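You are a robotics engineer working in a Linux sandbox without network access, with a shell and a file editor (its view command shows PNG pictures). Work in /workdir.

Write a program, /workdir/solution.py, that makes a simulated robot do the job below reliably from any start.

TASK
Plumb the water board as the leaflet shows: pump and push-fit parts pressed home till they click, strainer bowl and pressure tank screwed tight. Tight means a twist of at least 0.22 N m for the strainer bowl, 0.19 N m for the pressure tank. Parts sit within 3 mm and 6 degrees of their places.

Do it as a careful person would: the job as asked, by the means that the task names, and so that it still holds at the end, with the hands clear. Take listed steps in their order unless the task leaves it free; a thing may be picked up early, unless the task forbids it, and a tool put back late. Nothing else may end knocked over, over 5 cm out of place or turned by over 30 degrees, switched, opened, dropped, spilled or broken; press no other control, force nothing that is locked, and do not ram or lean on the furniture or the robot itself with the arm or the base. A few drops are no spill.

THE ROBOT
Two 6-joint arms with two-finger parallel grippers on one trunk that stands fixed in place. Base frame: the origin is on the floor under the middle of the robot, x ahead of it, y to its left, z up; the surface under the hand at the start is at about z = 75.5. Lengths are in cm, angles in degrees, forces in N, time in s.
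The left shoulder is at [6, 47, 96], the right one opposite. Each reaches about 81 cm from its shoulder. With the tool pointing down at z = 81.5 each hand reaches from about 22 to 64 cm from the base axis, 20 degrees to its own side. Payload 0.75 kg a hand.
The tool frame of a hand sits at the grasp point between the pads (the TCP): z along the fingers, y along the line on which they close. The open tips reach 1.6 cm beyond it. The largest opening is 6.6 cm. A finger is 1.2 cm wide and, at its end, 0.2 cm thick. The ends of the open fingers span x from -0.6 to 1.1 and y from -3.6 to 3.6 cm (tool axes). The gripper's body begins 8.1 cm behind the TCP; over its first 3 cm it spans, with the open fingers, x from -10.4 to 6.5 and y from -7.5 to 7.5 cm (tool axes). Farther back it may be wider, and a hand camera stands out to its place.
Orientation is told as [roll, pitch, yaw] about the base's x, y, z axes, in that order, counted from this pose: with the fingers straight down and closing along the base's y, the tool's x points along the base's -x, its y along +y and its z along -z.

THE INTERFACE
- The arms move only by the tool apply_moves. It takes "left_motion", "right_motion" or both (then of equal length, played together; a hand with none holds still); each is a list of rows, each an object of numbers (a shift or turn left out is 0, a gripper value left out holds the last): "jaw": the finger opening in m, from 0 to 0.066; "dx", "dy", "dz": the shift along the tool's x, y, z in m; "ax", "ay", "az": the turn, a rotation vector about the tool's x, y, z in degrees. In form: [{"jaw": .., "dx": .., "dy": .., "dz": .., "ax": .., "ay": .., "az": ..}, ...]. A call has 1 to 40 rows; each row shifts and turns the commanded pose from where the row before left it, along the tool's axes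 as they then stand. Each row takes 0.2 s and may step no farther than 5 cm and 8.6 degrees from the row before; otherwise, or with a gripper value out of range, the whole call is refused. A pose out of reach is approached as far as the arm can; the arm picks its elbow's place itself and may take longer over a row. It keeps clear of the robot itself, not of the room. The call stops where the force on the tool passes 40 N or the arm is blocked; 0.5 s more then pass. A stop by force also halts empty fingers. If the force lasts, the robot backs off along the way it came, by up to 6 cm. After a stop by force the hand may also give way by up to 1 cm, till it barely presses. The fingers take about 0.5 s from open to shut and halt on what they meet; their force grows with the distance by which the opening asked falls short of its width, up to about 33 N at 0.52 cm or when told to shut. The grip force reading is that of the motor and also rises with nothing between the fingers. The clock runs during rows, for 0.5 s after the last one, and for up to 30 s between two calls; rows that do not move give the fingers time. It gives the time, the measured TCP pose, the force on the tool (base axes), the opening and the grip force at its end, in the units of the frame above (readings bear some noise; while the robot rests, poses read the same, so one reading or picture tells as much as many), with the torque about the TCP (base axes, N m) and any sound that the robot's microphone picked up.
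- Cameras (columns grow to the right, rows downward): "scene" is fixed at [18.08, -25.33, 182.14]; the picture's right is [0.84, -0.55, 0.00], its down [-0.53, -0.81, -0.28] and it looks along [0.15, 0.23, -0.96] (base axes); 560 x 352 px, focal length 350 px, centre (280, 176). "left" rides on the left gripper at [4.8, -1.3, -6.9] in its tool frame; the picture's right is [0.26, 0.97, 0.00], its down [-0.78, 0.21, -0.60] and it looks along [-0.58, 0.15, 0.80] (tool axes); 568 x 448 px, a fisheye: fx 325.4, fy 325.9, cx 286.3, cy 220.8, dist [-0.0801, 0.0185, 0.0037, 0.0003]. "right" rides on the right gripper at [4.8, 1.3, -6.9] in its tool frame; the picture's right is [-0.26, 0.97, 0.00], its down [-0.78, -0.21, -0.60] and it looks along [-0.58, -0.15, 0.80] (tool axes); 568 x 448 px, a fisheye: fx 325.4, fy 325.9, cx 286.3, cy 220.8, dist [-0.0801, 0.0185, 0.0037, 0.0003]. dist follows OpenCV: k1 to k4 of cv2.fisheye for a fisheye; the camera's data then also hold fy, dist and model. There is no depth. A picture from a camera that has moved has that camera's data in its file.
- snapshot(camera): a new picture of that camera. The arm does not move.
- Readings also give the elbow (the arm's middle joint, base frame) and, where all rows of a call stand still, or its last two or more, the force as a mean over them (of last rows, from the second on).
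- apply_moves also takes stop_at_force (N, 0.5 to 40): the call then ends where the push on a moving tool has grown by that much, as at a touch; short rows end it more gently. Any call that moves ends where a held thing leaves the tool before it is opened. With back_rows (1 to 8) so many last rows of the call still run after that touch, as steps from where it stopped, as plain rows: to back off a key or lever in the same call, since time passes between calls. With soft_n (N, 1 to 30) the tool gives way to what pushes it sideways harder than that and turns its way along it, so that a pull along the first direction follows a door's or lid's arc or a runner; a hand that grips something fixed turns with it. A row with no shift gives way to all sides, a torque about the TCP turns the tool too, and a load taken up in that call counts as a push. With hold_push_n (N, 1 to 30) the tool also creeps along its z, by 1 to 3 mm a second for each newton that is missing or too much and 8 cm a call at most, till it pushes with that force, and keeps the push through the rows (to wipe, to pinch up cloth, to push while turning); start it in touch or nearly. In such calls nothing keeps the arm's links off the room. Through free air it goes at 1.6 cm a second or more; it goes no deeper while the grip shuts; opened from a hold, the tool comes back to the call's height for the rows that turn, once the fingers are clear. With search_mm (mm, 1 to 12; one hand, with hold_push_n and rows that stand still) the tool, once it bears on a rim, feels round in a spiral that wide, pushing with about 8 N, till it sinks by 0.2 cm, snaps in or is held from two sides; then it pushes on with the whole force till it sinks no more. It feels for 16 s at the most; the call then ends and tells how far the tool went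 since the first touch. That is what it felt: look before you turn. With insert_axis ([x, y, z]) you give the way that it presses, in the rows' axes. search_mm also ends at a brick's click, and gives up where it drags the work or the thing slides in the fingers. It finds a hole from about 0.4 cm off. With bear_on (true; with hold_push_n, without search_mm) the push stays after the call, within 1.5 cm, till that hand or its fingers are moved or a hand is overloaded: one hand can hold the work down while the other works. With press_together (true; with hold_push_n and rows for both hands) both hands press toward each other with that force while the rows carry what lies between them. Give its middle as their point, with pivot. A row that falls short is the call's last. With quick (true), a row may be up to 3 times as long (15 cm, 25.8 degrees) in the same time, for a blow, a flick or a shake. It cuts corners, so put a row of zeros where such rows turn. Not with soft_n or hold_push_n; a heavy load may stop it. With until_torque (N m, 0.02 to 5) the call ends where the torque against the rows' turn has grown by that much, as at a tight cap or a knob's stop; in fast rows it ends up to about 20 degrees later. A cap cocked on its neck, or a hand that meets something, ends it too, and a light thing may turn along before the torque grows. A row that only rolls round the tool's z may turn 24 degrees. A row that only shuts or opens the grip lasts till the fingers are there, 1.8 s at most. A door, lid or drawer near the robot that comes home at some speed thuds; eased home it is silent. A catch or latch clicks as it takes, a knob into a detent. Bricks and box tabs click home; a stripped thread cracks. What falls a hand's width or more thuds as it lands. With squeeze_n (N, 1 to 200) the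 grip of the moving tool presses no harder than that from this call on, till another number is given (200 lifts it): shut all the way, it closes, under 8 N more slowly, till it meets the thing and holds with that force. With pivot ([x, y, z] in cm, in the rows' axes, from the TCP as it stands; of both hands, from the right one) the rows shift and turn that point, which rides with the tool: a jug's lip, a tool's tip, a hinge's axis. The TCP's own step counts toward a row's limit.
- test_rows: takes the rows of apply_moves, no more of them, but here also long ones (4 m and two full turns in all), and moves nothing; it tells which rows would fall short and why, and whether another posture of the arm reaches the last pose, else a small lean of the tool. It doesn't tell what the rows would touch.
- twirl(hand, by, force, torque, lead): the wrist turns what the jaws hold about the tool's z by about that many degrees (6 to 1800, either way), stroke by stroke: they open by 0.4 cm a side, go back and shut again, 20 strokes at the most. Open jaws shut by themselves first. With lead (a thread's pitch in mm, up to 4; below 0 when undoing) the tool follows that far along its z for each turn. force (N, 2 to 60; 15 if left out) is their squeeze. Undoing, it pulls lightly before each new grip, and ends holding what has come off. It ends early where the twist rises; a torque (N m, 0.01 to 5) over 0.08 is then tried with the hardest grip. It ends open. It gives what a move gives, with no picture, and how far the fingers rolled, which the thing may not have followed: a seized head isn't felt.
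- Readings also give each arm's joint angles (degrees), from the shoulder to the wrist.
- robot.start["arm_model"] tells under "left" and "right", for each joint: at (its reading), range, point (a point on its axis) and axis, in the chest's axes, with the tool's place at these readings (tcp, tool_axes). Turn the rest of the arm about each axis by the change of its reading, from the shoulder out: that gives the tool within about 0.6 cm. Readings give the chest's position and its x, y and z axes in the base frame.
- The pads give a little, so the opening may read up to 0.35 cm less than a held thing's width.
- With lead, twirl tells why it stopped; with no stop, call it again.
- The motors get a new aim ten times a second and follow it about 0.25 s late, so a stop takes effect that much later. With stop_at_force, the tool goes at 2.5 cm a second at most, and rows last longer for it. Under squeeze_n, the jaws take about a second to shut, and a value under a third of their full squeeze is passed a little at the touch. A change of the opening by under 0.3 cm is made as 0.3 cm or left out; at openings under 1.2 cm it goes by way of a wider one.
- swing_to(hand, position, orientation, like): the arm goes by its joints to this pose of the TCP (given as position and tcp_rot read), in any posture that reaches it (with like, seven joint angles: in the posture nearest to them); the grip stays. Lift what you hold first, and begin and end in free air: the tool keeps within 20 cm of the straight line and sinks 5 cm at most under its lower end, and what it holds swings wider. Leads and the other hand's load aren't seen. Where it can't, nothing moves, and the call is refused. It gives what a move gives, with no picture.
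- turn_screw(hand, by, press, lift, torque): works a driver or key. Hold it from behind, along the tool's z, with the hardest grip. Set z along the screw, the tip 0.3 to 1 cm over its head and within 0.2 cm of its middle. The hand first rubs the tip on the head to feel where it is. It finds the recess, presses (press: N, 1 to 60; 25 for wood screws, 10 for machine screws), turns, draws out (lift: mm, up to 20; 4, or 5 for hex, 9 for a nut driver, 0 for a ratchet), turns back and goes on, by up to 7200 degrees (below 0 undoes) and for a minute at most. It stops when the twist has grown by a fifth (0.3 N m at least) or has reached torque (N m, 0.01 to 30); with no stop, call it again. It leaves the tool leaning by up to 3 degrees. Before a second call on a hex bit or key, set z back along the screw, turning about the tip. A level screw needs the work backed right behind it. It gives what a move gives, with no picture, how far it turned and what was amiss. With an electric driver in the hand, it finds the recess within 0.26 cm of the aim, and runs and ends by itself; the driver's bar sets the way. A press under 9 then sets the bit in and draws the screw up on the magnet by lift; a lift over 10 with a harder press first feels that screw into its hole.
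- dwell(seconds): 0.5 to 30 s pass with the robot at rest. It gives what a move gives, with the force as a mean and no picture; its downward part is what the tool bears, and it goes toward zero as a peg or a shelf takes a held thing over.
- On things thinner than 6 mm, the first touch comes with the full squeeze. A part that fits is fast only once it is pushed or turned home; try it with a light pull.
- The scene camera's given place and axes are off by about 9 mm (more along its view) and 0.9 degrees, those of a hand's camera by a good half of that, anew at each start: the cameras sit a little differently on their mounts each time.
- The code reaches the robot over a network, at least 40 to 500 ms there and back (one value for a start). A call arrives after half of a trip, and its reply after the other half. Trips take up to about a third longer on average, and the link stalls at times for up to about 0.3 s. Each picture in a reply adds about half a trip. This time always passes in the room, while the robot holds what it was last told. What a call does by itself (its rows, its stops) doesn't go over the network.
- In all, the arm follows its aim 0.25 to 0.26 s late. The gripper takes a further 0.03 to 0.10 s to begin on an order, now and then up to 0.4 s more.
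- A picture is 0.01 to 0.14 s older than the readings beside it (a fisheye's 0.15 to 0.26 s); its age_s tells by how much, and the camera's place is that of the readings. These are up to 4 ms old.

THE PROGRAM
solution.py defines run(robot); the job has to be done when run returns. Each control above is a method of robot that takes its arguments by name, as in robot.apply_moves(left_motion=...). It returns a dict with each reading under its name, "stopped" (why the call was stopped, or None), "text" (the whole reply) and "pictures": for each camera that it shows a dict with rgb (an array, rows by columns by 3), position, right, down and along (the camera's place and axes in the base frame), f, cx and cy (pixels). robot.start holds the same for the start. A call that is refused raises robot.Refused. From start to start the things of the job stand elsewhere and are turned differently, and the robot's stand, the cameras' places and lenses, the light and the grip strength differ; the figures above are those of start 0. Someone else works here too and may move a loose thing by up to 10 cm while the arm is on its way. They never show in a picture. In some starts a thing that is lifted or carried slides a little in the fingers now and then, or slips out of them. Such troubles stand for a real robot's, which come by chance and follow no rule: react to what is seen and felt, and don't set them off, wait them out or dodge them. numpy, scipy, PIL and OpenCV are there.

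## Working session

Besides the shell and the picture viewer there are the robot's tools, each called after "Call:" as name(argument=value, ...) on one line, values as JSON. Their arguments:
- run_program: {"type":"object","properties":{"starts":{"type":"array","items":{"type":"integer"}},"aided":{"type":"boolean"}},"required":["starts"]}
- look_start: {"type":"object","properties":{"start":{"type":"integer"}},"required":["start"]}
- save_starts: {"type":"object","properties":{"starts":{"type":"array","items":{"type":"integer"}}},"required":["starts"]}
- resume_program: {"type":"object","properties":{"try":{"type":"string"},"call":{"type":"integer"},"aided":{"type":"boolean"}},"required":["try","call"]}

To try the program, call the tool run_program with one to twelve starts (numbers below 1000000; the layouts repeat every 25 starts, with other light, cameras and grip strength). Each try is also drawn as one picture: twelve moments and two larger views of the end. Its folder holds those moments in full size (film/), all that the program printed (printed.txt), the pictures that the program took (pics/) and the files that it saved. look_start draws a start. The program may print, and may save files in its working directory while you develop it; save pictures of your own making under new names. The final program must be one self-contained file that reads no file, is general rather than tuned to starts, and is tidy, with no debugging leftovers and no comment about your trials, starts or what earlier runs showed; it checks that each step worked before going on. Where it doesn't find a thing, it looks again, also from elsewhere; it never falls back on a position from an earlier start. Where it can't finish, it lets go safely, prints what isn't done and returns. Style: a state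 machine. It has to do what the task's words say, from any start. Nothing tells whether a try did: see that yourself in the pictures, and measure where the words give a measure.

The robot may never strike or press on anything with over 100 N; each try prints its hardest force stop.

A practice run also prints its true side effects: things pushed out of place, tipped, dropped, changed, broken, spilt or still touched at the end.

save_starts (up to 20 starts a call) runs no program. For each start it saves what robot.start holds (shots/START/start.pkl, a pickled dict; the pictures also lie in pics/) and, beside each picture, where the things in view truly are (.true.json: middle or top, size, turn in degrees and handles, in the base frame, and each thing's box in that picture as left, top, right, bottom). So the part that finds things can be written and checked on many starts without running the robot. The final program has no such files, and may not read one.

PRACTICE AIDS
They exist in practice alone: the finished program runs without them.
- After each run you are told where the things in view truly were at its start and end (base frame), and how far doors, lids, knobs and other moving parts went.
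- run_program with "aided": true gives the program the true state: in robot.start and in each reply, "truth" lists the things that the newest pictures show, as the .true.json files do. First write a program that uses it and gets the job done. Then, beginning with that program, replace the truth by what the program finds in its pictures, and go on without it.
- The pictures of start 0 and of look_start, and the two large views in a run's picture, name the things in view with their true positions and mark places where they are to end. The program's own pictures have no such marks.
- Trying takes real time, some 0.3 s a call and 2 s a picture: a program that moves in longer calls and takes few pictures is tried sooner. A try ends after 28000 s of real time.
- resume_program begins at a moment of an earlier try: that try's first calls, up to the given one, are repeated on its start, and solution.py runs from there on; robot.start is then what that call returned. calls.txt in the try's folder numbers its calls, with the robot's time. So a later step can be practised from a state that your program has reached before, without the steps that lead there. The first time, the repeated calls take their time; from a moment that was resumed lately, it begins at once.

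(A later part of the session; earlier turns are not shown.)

```bash
cd /workdir && cat src/55_rig.py src/35_jobs.py
```

```text
# ---------------------------------------------------------------- moving among things

HOME = np.array([10, -25, 115, 0, 70, 0], float)
TRUNK = np.array([15.0, 82.0])           # the upper front edge of the robot's body: x and z


class Trouble(Exception):
    """A step can't go on as planned."""


class Halted(Trouble):
    """The robot has cut a move short."""


class Twisted(Halted):
    """A turning hand has met the torque at which it was to stop."""


def ball_gaps(balls, others):
    """The smallest gap between each set of balls and one other set."""
    gaps = cdist(balls[..., :3].reshape(-1, 3), others[:, :3]) - others[:, 3]
    return (gaps.min(1).reshape(balls.shape[:-1]) - balls[..., 3]).min(-1)


class Rig:
    """Both arms, the things around them, and the moves that keep clear of those."""

    def __init__(self, robot):
        self.robot = robot
        self.left, self.right = self.arms = [Arm(side, robot.start) for side in ('left', 'right')]
        self.bodies = []
        self.heard = ''

    def other(self, arm):
        return self.right if arm is self.left else self.left

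    # -- clearance

    def gaps(self, balls, skip=(), within=3.0):
        """The smallest gap between each set of balls and the trunk, the table or the things on it."""
        flat = balls.reshape(-1, 4)
        trunk = norm(np.maximum(flat[:, [0, 2]] - TRUNK, 0)) - 2.5
        gaps = np.minimum(np.minimum(flat[:, 2] - TABLE, trunk) - flat[:, 3], within)
        for body in self.bodies:
            if body.pose is not None and body not in skip:
                near = np.flatnonzero(norm(flat[:, :3] - body.middle) - flat[:, 3] < body.shape.reach + gaps)
                if len(near):
                    gaps[near] = body.distance(flat[near, :3], gaps[near] + flat[near, 3]) - flat[near, 3]
        return gaps.reshape(balls.shape[:-1]).min(-1)

    def clearance(self, arm, postures, width, skip=()):
        """The gap between an arm with its load and everything else, at each of a stack of postures."""
        balls, other = arm.balls(postures, width), self.other(arm)
        if arm.load:
            marks = np.c_[carry(inverse(arm.grip), arm.load.shape.marks), np.zeros(len(arm.load.shape.marks))]
            balls = np.concatenate([balls, placed(arm.forward(postures), marks)], -2)
        gaps = self.gaps(balls, [arm.load, *skip])
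        return gaps if other in skip else np.minimum(gaps, ball_gaps(balls, other.balls(other.joints, other.width)))

    # -- calls

    def play(self, arm, rows, **options):
        """Plays the rows; raises Trouble if the robot stops short."""
        for first in range(0, len(rows), 40):
            self.hear(arm, self.robot.apply_moves(**{f'{arm.side}_motion': rows[first:first + 40]}, **options))

    def hear(self, arm, reply):
        self.heard += reply.get('heard') or ''
        for each in self.arms:
            each.read(reply)
        if reply['stopped'] or any('out of reach' in key for key in reply):
            arm.aim, arm.aim_known = arm.joints + arm.lag(arm.joints), False
            reason = reply['stopped'] or 'fell short'
            raise (Twisted if 'torque' in reason else Halted)(f'the {arm.side} arm {reason}')

    def fix_aim(self, arm):
        """Tells the arm its aim outright, as rows only ever shift it."""
        tool = arm.nominal(arm.aim)
        angles = Rotation.from_matrix(tool[:3, :3] @ FINGERS_DOWN).as_euler('xyz', degrees=True)
        with contextlib.suppress(self.robot.Refused):
            self.hear(arm, self.robot.swing_to(hand=arm.side, position=tool[:3, 3].tolist(), orientation=angles.tolist(),
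                                               like=np.insert(arm.joints, 2, 0).tolist()))
            arm.aim_known = True

    def move(self, arm, postures, pace=1.0, jaw=None, push=0, **options):
        """Moves through the postures, leading each joint by what its friction holds back, and pushing down so hard."""
        aims, here, lead = [], arm.joints, np.clip(arm.strain, -PLAY, PLAY)
        for posture in postures:
            extra = arm.give(posture, -push * Z, arm.nominal(posture)[:3, 3])
            way = posture - here + extra
            wanted = np.where(np.abs(way) > 0.03, PLAY * np.sign(way), lead)
            if pace < 0.5 and np.abs(wanted - lead).max() > 0.6:
                aims.append(here + arm.lag(here) + 0.15 * lead + 0.85 * wanted)
            aims.append(posture + arm.lag(posture) + wanted + extra)
            here, lead = posture, wanted
        rows, before = arm.rows_to(aims, pace), arm.joints
        if jaw is not None:
            rows[max(len(rows) // 2, len(rows) - 4)]['jaw'] = jaw / 100
        self.play(arm, rows + [{}] * (pace > 0.1), **options, **({'quick': True} if pace > 1 else {}))
        return np.sign(lead) * ((arm.joints - before) * np.sign(lead) > 0.15)

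    def line(self, arm, goal, pace=0.2):
        """Moves the tool straight to the goal."""
        start, step = arm.tool, offset(arm.tool, goal)
        count = int(np.ceil(max(norm(step[3:]) / 2.5, norm(step[:3]) / 8, 0.1)))
        postures = arm.solve(np.array([nudged(start, step * (k + 1) / count) for k in range(count)]))
        if arm.slack(postures).min() < -4:
            raise Trouble('a straight move is out of reach')
        self.move(arm, postures, pace)

    def nudge(self, arm, goal, point, axis, pace=0.08):
        """One small step that brings a point of the hand to where the goal has it; tells which joints slid.

        The shoulder is slow to reverse, so it keeps its way where a slight tilt or a slight miss
        along the axis allows it.
        """
        at = carry(arm.tool, point)
        miss = np.r_[offset(arm.tool, goal)[:3], carry(goal, point) - at]
        weights = np.zeros((6, 6))
        weights[:3, :3], weights[3:, 3:] = np.eye(3) / 0.6, np.eye(3) / 0.03 - np.outer(axis, axis) * (1 / 0.03 - 1 / 0.12)
        matrix, options = weights @ arm.jacobian(arm.joints, at), []
        for free in ([0, 1, 2, 3, 4, 5], [0, 2, 3, 4, 5]):
            step = np.zeros(6)
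            step[free] = np.linalg.lstsq(np.vstack([matrix[:, free], np.eye(len(free)) / 3]),
                                         np.r_[weights @ miss, np.zeros(len(free))], rcond=None)[0]
            options.append((norm(matrix @ step - weights @ miss) ** 2 + 5 * (step[1] * arm.strain[1] < 0), step))
        return self.move(arm, [arm.joints + min(options, key=lambda option: option[0])[1]], pace)

    def settle(self, arm, goal, point=PAD, axis=Z, within=0.06, tries=5):
        """Nudges the hand in free air till the point is at its goal, above all across the axis."""
        for _ in range(tries):
            miss = carry(goal, point) - carry(arm.tool, point)
            trace('settle', miss=miss, tilt=apart(arm.tool, goal)[1], strain=arm.strain, trim=arm.trim)
            if norm(np.cross(miss, axis)) < within and abs(miss @ axis) < 0.25 and apart(arm.tool, goal)[1] < 1.2:
                return
            slid = self.nudge(arm, goal, point, axis)
            if norm(carry(goal, point) - carry(arm.tool, point)) > 1.1:
                raise Trouble(f'something is in the way of the {arm.side} arm')
            arm.learn(slid)

    def creep(self, arm, goal, point, axis, stride, pace=0.08):
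        """Advances along the axis to the goal in short steps that keep the course; False if something is in the way."""
        def left():
            return (carry(goal, point) - carry(arm.tool, point)) @ axis

        mark, lag = left(), max(6 * arm.softness(carry(arm.tool, point), axis), 0.25)
        while left() > 0.15:
            mark = max(mark - stride if mark > 1.3 * stride else min(mark - 0.15, 0), left() - max(stride, 1.2 * lag))
            slid = self.nudge(arm, shift(-mark * axis) @ goal, point, axis, pace)
            trace('creep', mark=mark, miss=carry(shift(-mark * axis) @ goal, point) - carry(arm.tool, point), F=arm.force, lag=lag)
            if left() > mark + lag or (axis[2] < -0.9 and arm.force[2] > 11 and left() > mark + 0.1):
                return False
            if left() < mark + 0.15:
                arm.learn(slid)
        return True

    def sink(self, arm, point, by):
        """Lowers a point of the hand by so much, or till it touches, with the shoulder alone: the other joints move in jerks."""
        level, aim = carry(arm.tool, point)[2] - by, arm.aim - arm.strain
        aim[1] += PLAY[1]
        while arm.strain[1] < PLAY[1] + 0.6 and (at := carry(arm.tool, point))[2] > level:
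            aim = aim + SHOULDER * min((level - at[2]) / arm.arc(at)[2] + 0.05, 0.3)
            self.play(arm, arm.rows_to([aim], 0.08) + [{}])
            trace('sink', left=carry(arm.tool, point)[2] - level, strain=arm.strain)

    def grip(self, arm, jaw, squeeze=200):
        """Works the fingers, and waits till they are at rest."""
        for _ in range(8):
            before = arm.width
            self.play(arm, [{'jaw': jaw / 100}] + [{}] * (1 if squeeze > 8 else 4), squeeze_n=squeeze)
            if squeeze > 8 or abs(arm.width - before) < 0.04:
                return

    def bear(self, arm, goal, force, point, pace=0.12):
        """Aims at the goal, and so far beyond it that the point of the hand pushes down with the force."""
        posture = arm.solve(goal)
        push = arm.give(posture, -force * Z, carry(goal, point))
        lead = PLAY * np.clip((posture - arm.joints + push) / 0.1, -1, 1)
        self.play(arm, arm.rows_to([posture + arm.lag(posture) + lead + push], pace) + [{}])

    # -- routes

    def travel(self, arm, goal, jaw=None):
        """Goes to the posture by a clear route, after the other arm has made way if need be."""
        other, ends = self.other(arm), arm.joints + np.linspace(0.2, 1, 9)[:, None] * (goal - arm.joints)
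        if not other.load and ball_gaps(arm.balls(ends, OPEN), other.balls(other.joints, other.width)).min() < 2:
            self.park(other)
        self.go(arm, goal, jaw)
        if not arm.aim_known and self.clearance(arm, arm.joints[None], arm.width)[0] > 2:
            self.fix_aim(arm)

    def go(self, arm, goal, jaw=None):
        """Takes a roomy route if there is one, else a narrow one slowly."""
        for margin, pace in ((2.5, 0.8 if arm.load else 1.0), (1.5, 0.45), (0.7, 0.25)):
            postures = self.route(arm, goal, max(arm.width, jaw or 0), margin)
            if postures is not None:
                return self.move(arm, postures, pace, jaw)
        raise Trouble(f'no clear route for the {arm.side} arm')

    @staticmethod
    def waypoints(arm, ends):
        """Postures behind, above and round both ends of a route, and high over its middle."""
        random, lifts = np.random.default_rng(0), np.array([(0, -1, 0, 0, 0.5, 0), (0, -1.5, 1, 0, 0.3, 0)])
        backs = translations(np.outer((3, 6, 10, 16), -Z))
        found = [arm.solve(tool @ backs) for tool in arm.forward(ends)]
        found += [ends + size * lift for size in (4, 8, 14, 22, 32) for lift in lifts]
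        found += [ends + random.normal(size=(2, 6)) * 5 + random.uniform(0, 12) * lifts[1] for _ in range(14)]
        found += [ends.mean(0) + random.normal(size=(12, 6)) * 15 + 35 * lifts[1]]
        return np.clip(np.vstack(found), *JOINT_LIMITS)

    def route(self, arm, goal, width, margin):
        """The shortest way to the posture that keeps the margin, except near its ends."""
        ends = np.array([arm.joints, goal])
        tips, room = arm.forward(ends)[:, :3, 3], self.clearance(arm, ends, width)

        def clear(postures):
            away = norm(arm.forward(postures)[:, None, :3, 3] - tips)
            wanted = np.minimum((np.minimum(room, 0.6 * margin) - 0.15 + 0.06 * margin * away).min(1), margin)
            return self.clearance(arm, postures, width) >= wanted

        @functools.cache
        def passable(first, last):
            shares = np.linspace(0, 1, int(np.ceil(lengths[first, last] / 2)) + 2)[1:-1, None]
            return clear(nodes[first] + shares * (nodes[last] - nodes[first])).all()

        nodes = self.waypoints(arm, ends)
        nodes = np.vstack([ends, nodes[clear(nodes)]])
        lengths = np.abs(nodes - nodes[:, None]) @ (1.2, 1.2, 0.9, 0.3, 0.4, 0.2) + 2
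        for _ in range(150):
            onward, path = dijkstra(lengths, indices=1, return_predecessors=True)[1], [0]
            if onward[0] < 0:
                break
            while path[-1] != 1:
                path.append(onward[path[-1]])
            blocked = next((edge for edge in zip(path, path[1:]) if not passable(*edge)), None)
            if not blocked:
                return nodes[path[1:]]
            lengths[blocked] = lengths[blocked[::-1]] = np.inf
        return None

    @staticmethod
    def is_parked(arm):
        return np.abs(arm.joints - HOME)[:3].max() < 5

    def park(self, arm):
        """Draws the arm up and out of the other's way."""
        if not self.is_parked(arm):
            self.go(arm, HOME)
# ---------------------------------------------------------------- parts, their grips and their seats

PAD = np.array([0.4, 0.0, 0.9])          # the middle of the finger pads, in the tool frame
LEANS, SPINS = np.arange(0, 181, 10), np.arange(0, 360, 10)

FIX, PASS, SHIFT = range(3)              # what a grip is good for at best: fixing a part, handing it over, or moving it
ASKEW, ENDWISE = (-30, 30), (75, 105)


class Handle(typing.NamedTuple):
    """A round stretch of a part where it may be gripped.

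    bite is how far the fingertips pass its middle, and play how much wider they open. In a tight
    spot the grip may slide along it, and close at a slant in the given range. With a radius it is
    the wall of a ring round the axis. With a rise the hand comes down to it more steeply than it points.
    """

    middle: tuple
    axis: np.ndarray
    diameter: float
    bite: float = 0.7
    cost: float = 0
    use: int = FIX
    slide: float = 0
    slant: tuple = (-4, 4)
    play: float = 1.4
    radius: float = 0
    rise: float = 0

    @property
    def opening(self):
        return min(self.diameter + self.play, OPEN)


def grip_poses(handle, spin, lean, roll, bite, slide=0, slant=0, shove=0):
    """Poses of the tool in the part's frame; shove is how far off their middle the pads take it. Each number may be an array."""
    def along(axis, lengths):
        return translations(np.atleast_1d(lengths)[:, None] * axis)

    return (frame(handle.axis, across(handle.axis)[0], handle.middle) @ along(Z, slide) @ turn(Z, spin) @ shift(handle.radius * Y)
            @ turn(X, slant) @ turn(Y, 180 - lean) @ turn(Z, roll) @ along(X, shove - PAD[0]) @ along(Z, bite - FINGERTIP))


class Part(Body):
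    """A loose part.

    seat is its place in the board's frame, depth how far it sinks into that place, and joint how it
    is fixed there. folds tells how often it looks the same in a full turn about its z; 0 means round.
    """

    def __init__(self, name, shape, seat, depth, joint, handles, folds=0, pinch=(0, 200), weight=0.2, two_ended=False,
                 faint=0.4, sink=0.5, push=24):
        super().__init__(name, shape)
        self.seat, self.depth, self.joint, self.handles = seat, depth, joint, handles
        self.folds, self.pinch, self.weight, self.two_ended = folds, pinch, weight, two_ended
        self.faint, self.sink, self.push, self.leans = faint, sink, push * (joint == 'push'), False
        self.threaded, self.fitted, self.turned, self.setbacks = False, False, 0, 0

    def grips(self):
        """The grips that close squarely on the middle of a handle, with the spins about it side by side."""
        kinds = [(h, lean, roll) for h in self.handles if h.use != SHIFT for lean in LEANS for roll in (0, 180)]
        return Grips(self, np.concatenate([grip_poses(h, SPINS, lean, roll, h.bite) for h, lean, roll in kinds]),
                     [h for h, _, _ in kinds for _ in SPINS], 1 if self.folds else len(SPINS))

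    @property
    def sole(self):
        """Points round the part's lower end."""
        return self.shape.marks[self.shape.marks[:, 2] < 0.1]

    @property
    def broad(self):
        return np.ptp(self.sole, axis=0).max() > 6

    def holds(self, width, handle):
        """Whether fingers that stop at this width have the handle between them."""
        return max(0.4 * handle.diameter, self.pinch[0] + 0.05) < width < handle.diameter + 0.4


class Grips:
    """Ways to hold a part, as poses of the tool in its frame. Runs of stride grips differ by a spin that doesn't show."""

    def __init__(self, part, poses, handles, stride=1):
        self.poses, self.handles, self.stride = poses, handles, stride
        self.widths, self.openings, self.costs, self.uses, self.rises = np.array(
            [(h.diameter, h.opening, h.cost, h.use, h.rise) for h in handles], float).reshape(-1, 5).T
        for width, opening in set(zip(self.widths, self.openings)):
            chosen = np.flatnonzero((self.widths == width) & (self.openings == opening))
            for jaw, back in ((width + 0.3, 0), (opening, 0), (opening, 1.5), (opening, 3)):
                balls = placed(self.poses[chosen[::stride]] @ shift(0, 0, -back), hand_balls(jaw))
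                gaps = part.shape.distance(balls[..., :3].reshape(-1, 3), 4.0).reshape(balls.shape[:2]) - balls[..., 3]
                self.costs[chosen[np.repeat(gaps.min(1), stride) < 0]] = np.inf

    def beside(self, grip, width, wanted=True):
        """The cost of each grip for a second hand, while a first one holds the part with this grip."""
        costs, first = np.full(len(self.costs), np.inf), placed(grip, np.vstack([hand_balls(width), finger_balls(width + 1)]))
        for second in np.unique(self.widths):
            chosen = np.flatnonzero(np.isfinite(self.costs) & (self.widths == second) & wanted
                                    & (angle(self.poses[:, :3, 2], grip[:3, 2]) > 45))
            for part in np.array_split(chosen, len(chosen) // 100 + 1):
                balls = placed(self.poses[part], np.vstack([hand_balls(second), finger_balls(second + 1.4)]))
                costs[part] = tightness(ball_gaps(balls, first) - 0.15) * 2
        return costs


def make_parts():
    """The parts in the leaflet's order."""
    def port(name, z):
        return shift(MANIFOLD_X, PORTS[name], z)

    def link(name, span, colour, seat):
        handles = [Handle((0, 0, 4.05), Y, 1.16, 0.9, slide=span / 2 - 2.9, slant=ASKEW)]
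        for y in (-span / 2, span / 2):
            handles += [Handle((0, y, 3.2), Z, 2.06, 0.7, 1, PASS, 1.0, (-15, 15)),
                        Handle((0, y, 0.7), Z, 1.16, 0.7, 1, PASS, 0.3, ASKEW),
                        Handle((0, y - np.sign(y), 4.05), Y, 2.06, 0.7, 1, SHIFT, 0.8, (-15, 15))]
        return Part(name, link_shape(span, colour), seat, 1.7, 'push', handles, folds=2)

    stem = PORT_TOP - 1.72
    parts = [
        Part('pump', pump_shape(), shift(*CRADLE, 0), 0.8, 'push',
             [Handle((0, 0.2, 3.68), Y, 4.88, 1.2, slide=0.5), Handle((0, -4.5, 3.68), Y, 4.88, 1.2, 8, SHIFT, 2)],
             folds=1, weight=3, faint=0.28, sink=0.12, push=38),
        Part('ring', ring_shape(), shift(*STRAINER, 2.22), 1.7, 'drop',
             [Handle((0, 0, 0.2), Z, 0.4, bite, cost, radius=2.32) for bite, cost in ((0.45, 0), (0.14, 6))],
             pinch=(0, 12), two_ended=True),
        Part('screen', screen_shape(), shift(*STRAINER, 2.6), 0.9, 'set',
             [Handle((0, 0, 3.2), Z, 2.3, slide=0.4), Handle((0, 0, 0.8), Z, 2.3, 0.7, 1, PASS, 0.4),
              Handle((0, 0, 2), Z, 4.0, 0.7, 2, SHIFT, 0, ENDWISE)], pinch=(0, 8), two_ended=True),
        Part('bowl', bowl_shape(), shift(*STRAINER, 2.5), 1.0, 'screw', [Handle((0, 0, 3.2), Z, 4.7, 1.0, slide=0.5)],
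             faint=0.3, sink=-0.2),
        link('short link', 7.5, BLACK, shift(MANIFOLD_X - 3.75, PORTS['link'], stem) @ turn(Z, 90)),
        link('long link', 9.0, PAINTS['blue'], shift(OUTLET[0], OUTLET[1] - 4.5, stem)),
        Part('tank', tank_shape(), port('tank', 3.03), 1.05, 'screw',
             [Handle((0, 0, z), Z, 5.58, 1.2, cost, slide=0.7) for z, cost in ((9.3, 0.5), (7.0, 0), (4.5, 1))]
             + [Handle((0, 0, 0.45), Z, 1.56, 0.9, 8, SHIFT, 0.15, (-10, 10)),
                Handle((0, 0, 12.95), Z, 0.84, 0.9, 9, SHIFT, 0, (-10, 10))], weight=1.5, sink=0.2),
        Part('stop', stop_shape(), port('stop', stem), 1.7, 'push',
             [Handle((0, 0, 2.65), Z, 1.8, 0.55, slant=(-15, 15)), Handle((0, 0, 0.7), Z, 1.18, 0.5, 1, PASS, 0.2, ASKEW),
              Handle((0, 0, 1.65), Z, 3.3, 0.55, 2, SHIFT, 0, ENDWISE)]),
        Part('gauge', gauge_shape(), port('gauge', stem), 1.7, 'push',
             [Handle((0, 0, 3.8), Z, 4.2, 0.8, slide=0.3), Handle((0, 0, 0.8), Z, 1.16, 0.7, 1, PASS, 0.3)], weight=0.6)]
    parts += [Part(f'{colour} riser', riser_shape(PAINTS[colour]), port(colour, stem), 1.7, 'push',
                   [Handle((0, 0, 4.6), Z, 1.18, 0.9, slide=0.8), Handle((0, 0, 3.4), Z, 1.18, 0.9, 0.5, slant=ASKEW),
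                    Handle((0, 0, 1.4), Z, 1.18, 0.9, 0.5, PASS, 0.8)], two_ended=True)
              for colour in ('green', 'red', 'blue')]
    parts += [Part(f'{colour} valve', valve_shape(PAINTS[colour]), port(colour, stem + 4.5), 1.7, 'push',
                   [Handle((0, 0, 4.5), Z, 2.16, 0.8, slide=0.4), Handle((0, 0, 1.1), Z, 2.16, 0.7, 1, PASS, 0.4)], folds=1)
              for colour in ('green', 'red', 'blue')]
    return parts
```

```bash
cd /workdir && cat src/70_job.py | head -420
```

```text
# ---------------------------------------------------------------- the job

# Where each camera looks in the survey: x, y to its own side, tilt, heading and roll.
SURVEY = [(44, 2, 10, 0, 0), (31, 14, 0, 0, -30), (44, 22, 30, 45, 70), (29, 33, 0, 0, 0), (29, 52, 0, 0, 30),
          (49, 42, 0, 0, 0), (66, 33, 15, 0, 0), (64, 12, 30, -25, -45), (57, -2, 32, 5, 10)]
UNSEEN = Body('unseen', Shape([box((22, 95), (-75, 75), (TABLE, 88.5), WOOD)]), np.eye(4))
PATIENCE = 8                             # setbacks with one part before the job is given up
DIPS = 9                                 # tries at a seat's mouth before the grip is thought over
PUSHES = (9, 16, 22, 28, 35, 42, 50)     # N, tried in turn till a part clicks
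THREAD = 800                             # degrees that a thread takes at least
TWIST = 0.4                              # N m at which a thread is left


class Lost(Trouble):
    """The part isn't where it was believed to be."""


class Job:
    """The state machine. Each state is a method that returns the next one."""

    def __init__(self, robot):
        self.rig = Rig(robot)
        self.eyes = Eyes(self.rig)
        self.board = self.eyes.board
        self.planner = Planner(self.rig, self.board)
        self.parts = make_parts()
        self.stands = Body('rack', rack_shape()), Body('holder', holder_shape())
        self.part = self.parts[0]
        self.arm = self.source = self.way = self.seat = self.hold = self.swing = self.trouble = None
        self.watched, self.dips, self.beside = False, 0, np.zeros(2)

    def step(self, state):
        try:
            return state()
        except (Trouble, self.rig.robot.Refused) as trouble:
            trace('TROUBLE', str(trouble)[:150])
            self.trouble = trouble
            self.part.setbacks += 1
            if state == self.finish:
                return None
            return self.recover if self.part.setbacks <= PATIENCE else self.finish

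    # -- finding things

    def look_round(self):
        rig, views, bodies = self.rig, [], self.rig.bodies
        rig.bodies = [UNSEEN, *bodies]
        try:
            for arm in (rig.right, rig.left):
                views.append(self.eyes.view(arm))
                for x, y, tilt, swung, roll in SURVEY:
                    target = np.array([x, -arm.sign * y, RACK_TOP])
                    look = (turn(Z, heading(target - arm.shoulder) + arm.sign * swung) @ turn(Y, -tilt)
                            @ pose(FINGERS_DOWN) @ turn(Z, arm.sign * roll))
                    posture = arm.solve(shift(target) @ look @ shift(-arm.mount[:3, 3] - 30 * SIGHT))
                    if rig.gaps(arm.balls(posture, OPEN), [UNSEEN]) > 1.5:
                        rig.travel(arm, posture, OPEN)
                        views.append(self.eyes.view(arm))
                rig.park(arm)
        finally:
            rig.bodies = bodies
        return views

    def survey(self):
        """Looks over the whole table, and finds everything that isn't fitted yet."""
        views = self.look_round()
        if not self.rig.bodies:
            self.eyes.orient(views)
        self.rig.bodies = known = [self.board, Body('wall', wall_shape(), self.board.pose)]
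        known += [part for part in self.parts if part.fitted or part.threaded]
        rack, holder = self.stands
        survey = Survey(views, known)
        for stand, x, y, z in ((rack, 0, 32, RACK_TOP), (holder, 11, -34, RACK_TOP),
                               (Body('leaflet', leaflet_shape()), 24, 0, TABLE)):
            survey.find_stand(stand, shift(*(self.board.position[:2] + (x, y)), z))
            known.append(stand)
        for part in self.parts:
            if part not in known and any(survey.find_at_home(part, home) for home in homes(part, rack, holder)):
                known.append(part)
        for sure in (0.25, 0):
            survey = Survey(views, known)
            for part in sorted(self.parts, key=lambda part: -part.shape.reach):
                if part not in known and survey.find_part(part) > part.faint + sure:
                    known.append(part)
        for part in self.parts:
            if part not in known:
                part.pose = None
                known.append(part)
        return self.choose

    def locate(self):
        """Looks for the part from several sides, round where it last was."""
        part, rig, views = self.part, self.rig, []
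        target = np.r_[part.middle[:2], RACK_TOP + 1]
        part.pose = None
        arm = min(rig.arms, key=lambda arm: norm(arm.shoulder - target))
        for _ in range(5):
            def merit(sights):
                used = [unit(target - view.position) for view in views]
                return norm(sights) / 8 + 3 * unit(sights)[:, 2] + sum(4 * np.exp(-(angle(sights, u) / 25) ** 2) for u in used)
            rig.travel(arm, self.planner.viewpoint(arm, target, (23, 28, 34), merit, clear=6), OPEN)
            views.append(self.eyes.view(arm))
        survey = Survey(views, [body for body in rig.bodies if body.pose is not None])
        if any(survey.find_at_home(part, home) for home in homes(part, *self.stands)) or survey.find_part(part) > part.faint + 0.1:
            trace('located', part.middle)
            return self.choose
        part.pose = None
        return self.survey

    def choose(self):
        waiting = [part for part in self.parts if not part.fitted]
        if not waiting:
            return self.finish
        self.part, self.seat = waiting[0], self.seat if waiting[0].threaded else None
        return self.regrip if self.part.threaded else self.pick

    # -- getting hold of a part

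    def take(self, arm, grip, handle):
        """Closes the hand on the part with this grip, looking twice on the way."""
        part, rig, giver = self.part, self.rig, self.rig.other(arm)
        trace('take', arm.side, handle=handle, at=part.middle, tilt=angle(part.pose[:3, 2], Z))
        rig.travel(arm, arm.solve(backed(part.pose @ grip, APPROACH, handle.rise)), handle.opening)
        for reach in (1.4, 0.5):
            view, before = self.eyes.view(arm), part.pose
            if giver.load:
                options = translations(grid(*3 * [steps(reach / 2, reach / 6)])) @ part.pose
                share = self.eyes.spot(part, [view], options, tied(part, shift(part.middle), 2, reach / 3))
                giver.grip = inverse(part.pose) @ giver.tool
            else:
                share = self.eyes.spot_standing(part, view, reach)
            if share < part.faint * (1 if reach > 1 else 0.7):
                raise Lost(f'the {part.name} is not in its place')
            if not part.folds:
                part.pose = shift(part.position - before[:3, 3]) @ swing(before[:3, 3], before[:3, 2], part.pose[:3, 2]) @ before
            if reach > 1:
                rig.line(arm, backed(part.pose @ grip, 3.2, handle.rise), 0.15)
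        axis = unit((part.pose @ grip)[:3, 2] - handle.rise * Z)
        rig.settle(arm, backed(part.pose @ grip, 2.6, handle.rise), axis=axis, within=0.15)
        if rig.creep(arm, part.pose @ grip, PAD, axis, 0.9):
            rig.settle(arm, part.pose @ grip, axis=axis, within=0.1, tries=3)
        elif norm((part.pose @ grip - arm.tool)[:3, 3]) > 0.45:
            raise Lost(f'the fingers met something at the {part.name}')
        miss = offset(grip @ shift(PAD), inverse(part.pose) @ arm.tool @ shift(PAD))
        rig.grip(arm, *part.pinch)
        trace('gripped', miss=miss, width=arm.width, wanted=handle.diameter, lean=angle(grip[:3, 2], -Z), tilt=angle(axis, -Z), q=arm.joints)
        if not part.holds(arm.width, handle):
            raise Lost(f'the fingers missed the {part.name}')
        closing, square = grip[:3, 1], np.cross(grip[:3, 1], handle.axis)
        miss -= np.r_[square * (miss[:3] @ square), closing * (miss[3:] @ closing)]
        giver.load, arm.load, arm.handle, arm.grip = None, part, handle, nudged(grip @ shift(PAD), miss) @ shift(-PAD)
        self.arm, part.leans = arm, False

    def let_go(self, arm):
        """Opens the fingers a little and draws the hand back."""
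        arm.load = None
        self.rig.grip(arm, min(arm.width + 1.1, OPEN))
        self.rig.line(arm, arm.tool @ shift(0, 0, -APPROACH / 2), 0.15)

    def pick(self):
        if self.part.pose is None:
            raise Lost(f'the {self.part.name} has not been seen')
        self.take(*self.planner.pick_for(self.part))
        self.source = self.arm.tool
        return self.lift

    def lift(self):
        if self.is_at_seat():
            self.draw_out()
        self.rig.line(self.arm, shift(0, 0, HOVER + 1) @ self.arm.tool, 0.08)
        return self.inspect

    def inspect(self):
        """Looks how the part lies in the hand, and decides how to go on with it."""
        arm, part = self.arm, self.part
        view = self.eyes.view(arm)
        if self.eyes.spot_held(arm, [view], arm.tool, 0.6) < part.faint:
            self.eyes.spot_held(arm, [view], arm.tool, 1.5)
        self.way = self.planner.way_on(arm, part, arm.grip, arm.handle, self.planner.seat_costs(part))
        trace('way', self.way.kind, self.way.cost, lean=angle(arm.grip[:3, 2], -Z), w=arm.width)
        return {'fix': self.align, 'pass': self.hand_over, 'lay': self.set_down, None: self.put_back}[self.way.kind]

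    def hand_over(self):
        giver, grips = self.arm, self.part.grips
        self.rig.travel(giver, giver.solve(self.way.place @ giver.grip))
        self.eyes.spot_held(giver, [self.eyes.view(giver)], giver.tool, 0.6)
        self.take(self.rig.other(giver), grips.poses[self.way.index], grips.handles[self.way.index])
        self.let_go(giver)
        self.rig.line(giver, giver.tool @ shift(0, 0, -APPROACH / 2))
        return self.inspect

    def lay(self, tool):
        """Lowers the hand to this pose or till its load touches down, and lets go."""
        arm = self.arm
        self.rig.travel(arm, arm.solve(shift(0, 0, HOVER) @ tool))
        self.rig.creep(arm, shift(0, 0, -0.3) @ tool, PAD, -Z, 0.9)
        trace('laid', miss=offset(tool, arm.tool), F=arm.force)
        self.let_go(arm)

    def set_down(self):
        """Lays the part where it can be picked up better."""
        self.lay(self.way.place @ self.arm.grip)
        self.part.pose = self.way.place
        return self.again

    def again(self):
        self.part.setbacks += 1
        return self.pick if self.part.setbacks <= PATIENCE else self.finish

    def put_back(self):
        self.lay(self.source)
        raise Lost(f'the {self.part.name} could not be used as it was held')

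    # -- bringing it to its seat

    def height(self):
        """How far the part is above its seat."""
        return self.part.position[2] - self.seat[2, 3]

    def aside(self):
        """How far the part is beside its seat."""
        return self.part.position[:2] - self.seat[:2, 3]

    def is_at_seat(self):
        return self.seat is not None and norm(self.aside()) < 1.5

    def over(self, height):
        """The tool's pose with the part so far above its seat."""
        return shift(*self.beside, height) @ self.seat @ self.arm.grip

    @property
    def foot(self):
        """The part's lower end, in the tool frame."""
        return inverse(self.arm.grip)[:3, 3]

    def watch(self, across):
        """Has the other camera look on from the side, as squarely across this direction as it can."""
        other, across = self.rig.other(self.arm), unit(across * (1, 1, 0))
        self.rig.travel(other, self.planner.viewpoint(
            other, self.seat[:3, 3] + (self.part.depth + 0.5) * Z, (14, 18, 23, 29, 36),
            lambda sights: norm(sights) / 6 + 4 * (unit(sights) @ across) ** 2 + 8 * unit(sights)[:, 2] ** 2, [self.part]), OPEN)

    def measure(self, reach, twice=False):
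        """Finds the held part's pose against the board with both cameras, the other one from one side or from two."""
        arm, other = self.arm, self.rig.other(self.arm)
        if self.rig.is_parked(other) or not self.watched:
            self.watch(np.cross(self.over(0)[:3, 1], Z))
        views, self.watched = [self.eyes.view(arm), self.eyes.view(other)], True
        if twice:
            self.watch(views[1].position - self.seat[:3, 3])
            views.append(self.eyes.view(other))
        views = [view for view in views if self.eyes.anchor(view) or view.arm is arm]
        hand = views[0].pose @ inverse(arm.mount)
        arm.grip = arm.grip @ inverse(arm.bias)
        seen = any(self.eyes.spot_held(arm, views, hand, size) > self.part.faint for size in (reach, 1.5))
        arm.bias = inverse(hand) @ arm.tool
        arm.grip = arm.grip @ arm.bias
        arm.follow()
        return seen

    def align(self):
        """Holds the part over its seat."""
        arm, self.seat = self.arm, self.way.place
        self.watched, self.dips, self.beside = False, 0, np.zeros(2)
        self.rig.travel(arm, arm.solve(self.over(self.part.depth + HOVER)))
        arm.bias = np.eye(4)
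        self.measure(0.8)
        if arm.slack(arm.solve(self.over(0))) < 0:
            return self.inspect
        return self.drop if self.part.joint == 'drop' else self.dip

    def draw_out(self):
        """Pulls the part clear of its seat. A steady pull doesn't wedge it as a straight move would."""
        for force in (3, 5, 8, 12, 16):
            if self.height() < self.part.depth + 0.1:
                self.rig.bear(self.arm, self.arm.tool, -force, self.foot)
                self.show(f'drawn {force}')

    def hover(self, height, twice=False):
        """Holds the part still so far over its seat, and measures where it truly is."""
        self.rig.line(self.arm, self.over(height), 0.1)
        self.rig.settle(self.arm, self.over(height), self.foot, within=0.2, tries=2)
        self.measure(0.4, twice)

    def dip(self):
        """Tries the part at its seat's mouth.

        After a miss it aims a little to the side on which the part went down, and later farther round each time.
        """
        arm, part, rig, count = self.arm, self.part, self.rig, max(self.dips - 2, 0)
        lowest = np.clip(part.pose[:2, 2], -0.07, 0.07) * (self.dips > 0)
        self.draw_out()
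        if self.dips == DIPS:
            raise Trouble(f'the {part.name} does not go in')
        self.hover(part.depth + 1.1, twice=self.dips > 0 or part.broad)
        self.dips += 1
        self.beside = lowest + 0.09 * np.sqrt(count) * turn(Z, 137.5 * count + 90 * part.setbacks)[:2, 0]
        mouth, arc = self.over(part.depth), unit(arm.arc(part.position))
        rig.line(arm, shift(-0.55 * arc) @ mouth, 0.08)
        rig.settle(arm, shift(-0.4 * arc) @ mouth, self.foot, arc)
        self.show(f'over {self.dips}')
        rig.heard = ''
        rig.sink(arm, self.foot, self.height() - part.depth + 0.2)
        self.show('touch')
        return self.enter

    def enter(self):
        """Leans on the part till all of its lower end is in the seat's mouth. A broad one may tip in the fingers instead."""
        arm, part = self.arm, self.part
        for force in (3, 6, 6):
            self.rig.bear(arm, self.over(self.height() - 0.1), force, self.foot)
            self.show('dipped')
            if norm(self.aside()) > 0.6:
                break
            if part.broad and self.height() < part.depth - part.sink:
                seen = self.measure(0.5)
                self.show('seen')
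                if not seen and self.dips < 3 or angle(part.pose[:3, 2], Z) > 4:
                    break
            if carry(part.pose, part.sole)[:, 2].max() < self.seat[2, 3] + part.depth - part.sink:
                return {'push': self.press, 'set': self.settle_in, 'screw': self.start_thread}[part.joint]
        return self.dip

    def show(self, tag):
        trace(tag, h=self.height(), xy=self.aside(), tilt=offset(self.seat, self.part.pose)[:3], F=self.arm.force,
              T=self.arm.torque, w=self.arm.width, s=self.rig.heard)

    # -- fixing it

    def press(self):
        """Pushes harder and harder till the part clicks. After a force stop only a brisk push gets farther."""
        arm, part, rig, pace = self.arm, self.part, self.rig, 0.12
        rig.park(rig.other(arm))
        for force in PUSHES:
            if 'snap' in rig.heard or self.height() < -0.8 or norm(self.aside()) > 0.8:
                break
            try:
                rig.bear(arm, self.over(min(self.height() - 0.1, 0.3)), force, self.foot, pace)
            except Halted as e:
                pace = 1.0
                trace('the', str(e)[:90])
            self.show(f'F{force}')
        rig.bear(arm, arm.tool, 0, self.foot, 0.4)
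        if 'snap' not in rig.heard:
            raise Trouble(f'the {part.name} did not click')
        self.let_go(arm)
        return self.done

    def drop(self):
        """Centres a ring just over its neck, where the fingers can't follow, and lets it fall."""
        for height in (1.2, 0.6):
            self.hover(self.part.depth + height)
        self.rig.settle(self.arm, self.over(self.part.depth), self.foot, tries=7)
        self.show('in')
        return self.release

    def settle_in(self):
        """Lowers a part that only rests in its seat."""
        self.rig.creep(self.arm, self.over(0.1), self.foot, -Z, 0.4)
        self.show('in')
        return self.release

    def release(self):
        """Lets go, and looks whether the part lies in its seat."""
        arm, part = self.arm, self.part
        self.let_go(arm)
        views = [self.eyes.view(each) for each in (arm, self.rig.other(arm))]
        views = [view for view in views if self.eyes.anchor(view) or view.arm is arm]
        part.pose = self.seat
        tilts = [np.eye(4), *(turn(axis, 15) for axis in turn(Z, np.arange(0, 360, 45))[:, :3, 0])]
        places = translations(grid(steps(0.6, 0.2), steps(0.6, 0.2), np.arange(-0.3, 1.6, 0.3))) @ self.seat
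        share = self.eyes.spot(part, views, np.concatenate([places @ tilt for tilt in tilts]), stiffness(8, 0.6))
        self.show('rests')
        if share < part.faint:
            raise Lost(f'the {part.name} does not lie in its seat')
        if norm(self.aside()) < 0.35 and self.height() < 0.45 and angle(part.pose[:3, 2], Z) < 8:
            return self.done
        part.leans = True
        return self.again

    def swing_to(self, spin, **options):
        """Turns the hand round the seat's axis to the spin, which counts from the grip's own."""
        arm, centre = self.arm, self.seat[:3, 3]
        spins = np.linspace(self.spin(), spin, int(abs(spin - self.spin()) / 8) + 2)[1:]
        hold = shift(0, 0, arm.tool[2, 3] - self.hold[2, 3]) @ self.hold if arm.load else self.hold
        self.rig.move(arm, arm.solve(turn_about(centre, Z, spins) @ hold), **options)

    def spin(self):
        middle = sum(self.swing) / 2
        return middle + wrap(heading((self.arm.tool @ inverse(self.hold))[:3, 0]) - middle)

    def stroke(self, spin, pace):
        """Turns the part towards the spin; tells whether its twist stopped the hand."""
        start = self.spin()
        try:
            self.swing_to(spin, pace=pace, push=3, until_torque=TWIST)
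            return False
        except Twisted:
            return True
        finally:
            self.part.turned += start - self.spin()
            self.show(f'turned {self.part.turned:.0f}')

    def start_thread(self):
        """Turns the part in a little, and tries with a light pull whether its thread has caught."""
        arm, part, rig = self.arm, self.part, self.rig
        rig.park(rig.other(arm))
        self.hold = self.over(0.4)
        self.swing = self.planner.swing_range(arm, self.hold, self.seat[:3, 3])
        trace('swing', *map(int, self.swing))
        part.threaded = True
        self.stroke(max(self.swing[0], -120), 0.6)
        before = self.height()
        rig.bear(arm, arm.tool, -np.clip(0.8 / arm.softness(part.position, Z), 4, 9), self.foot)
        self.show('pulled')
        if self.height() - before < 0.3:
            return self.screw
        part.threaded, part.turned = False, 0
        self.draw_out()
        rig.line(arm, shift(0, 0, part.depth + 1.3 - self.height()) @ arm.tool, 0.1)
```

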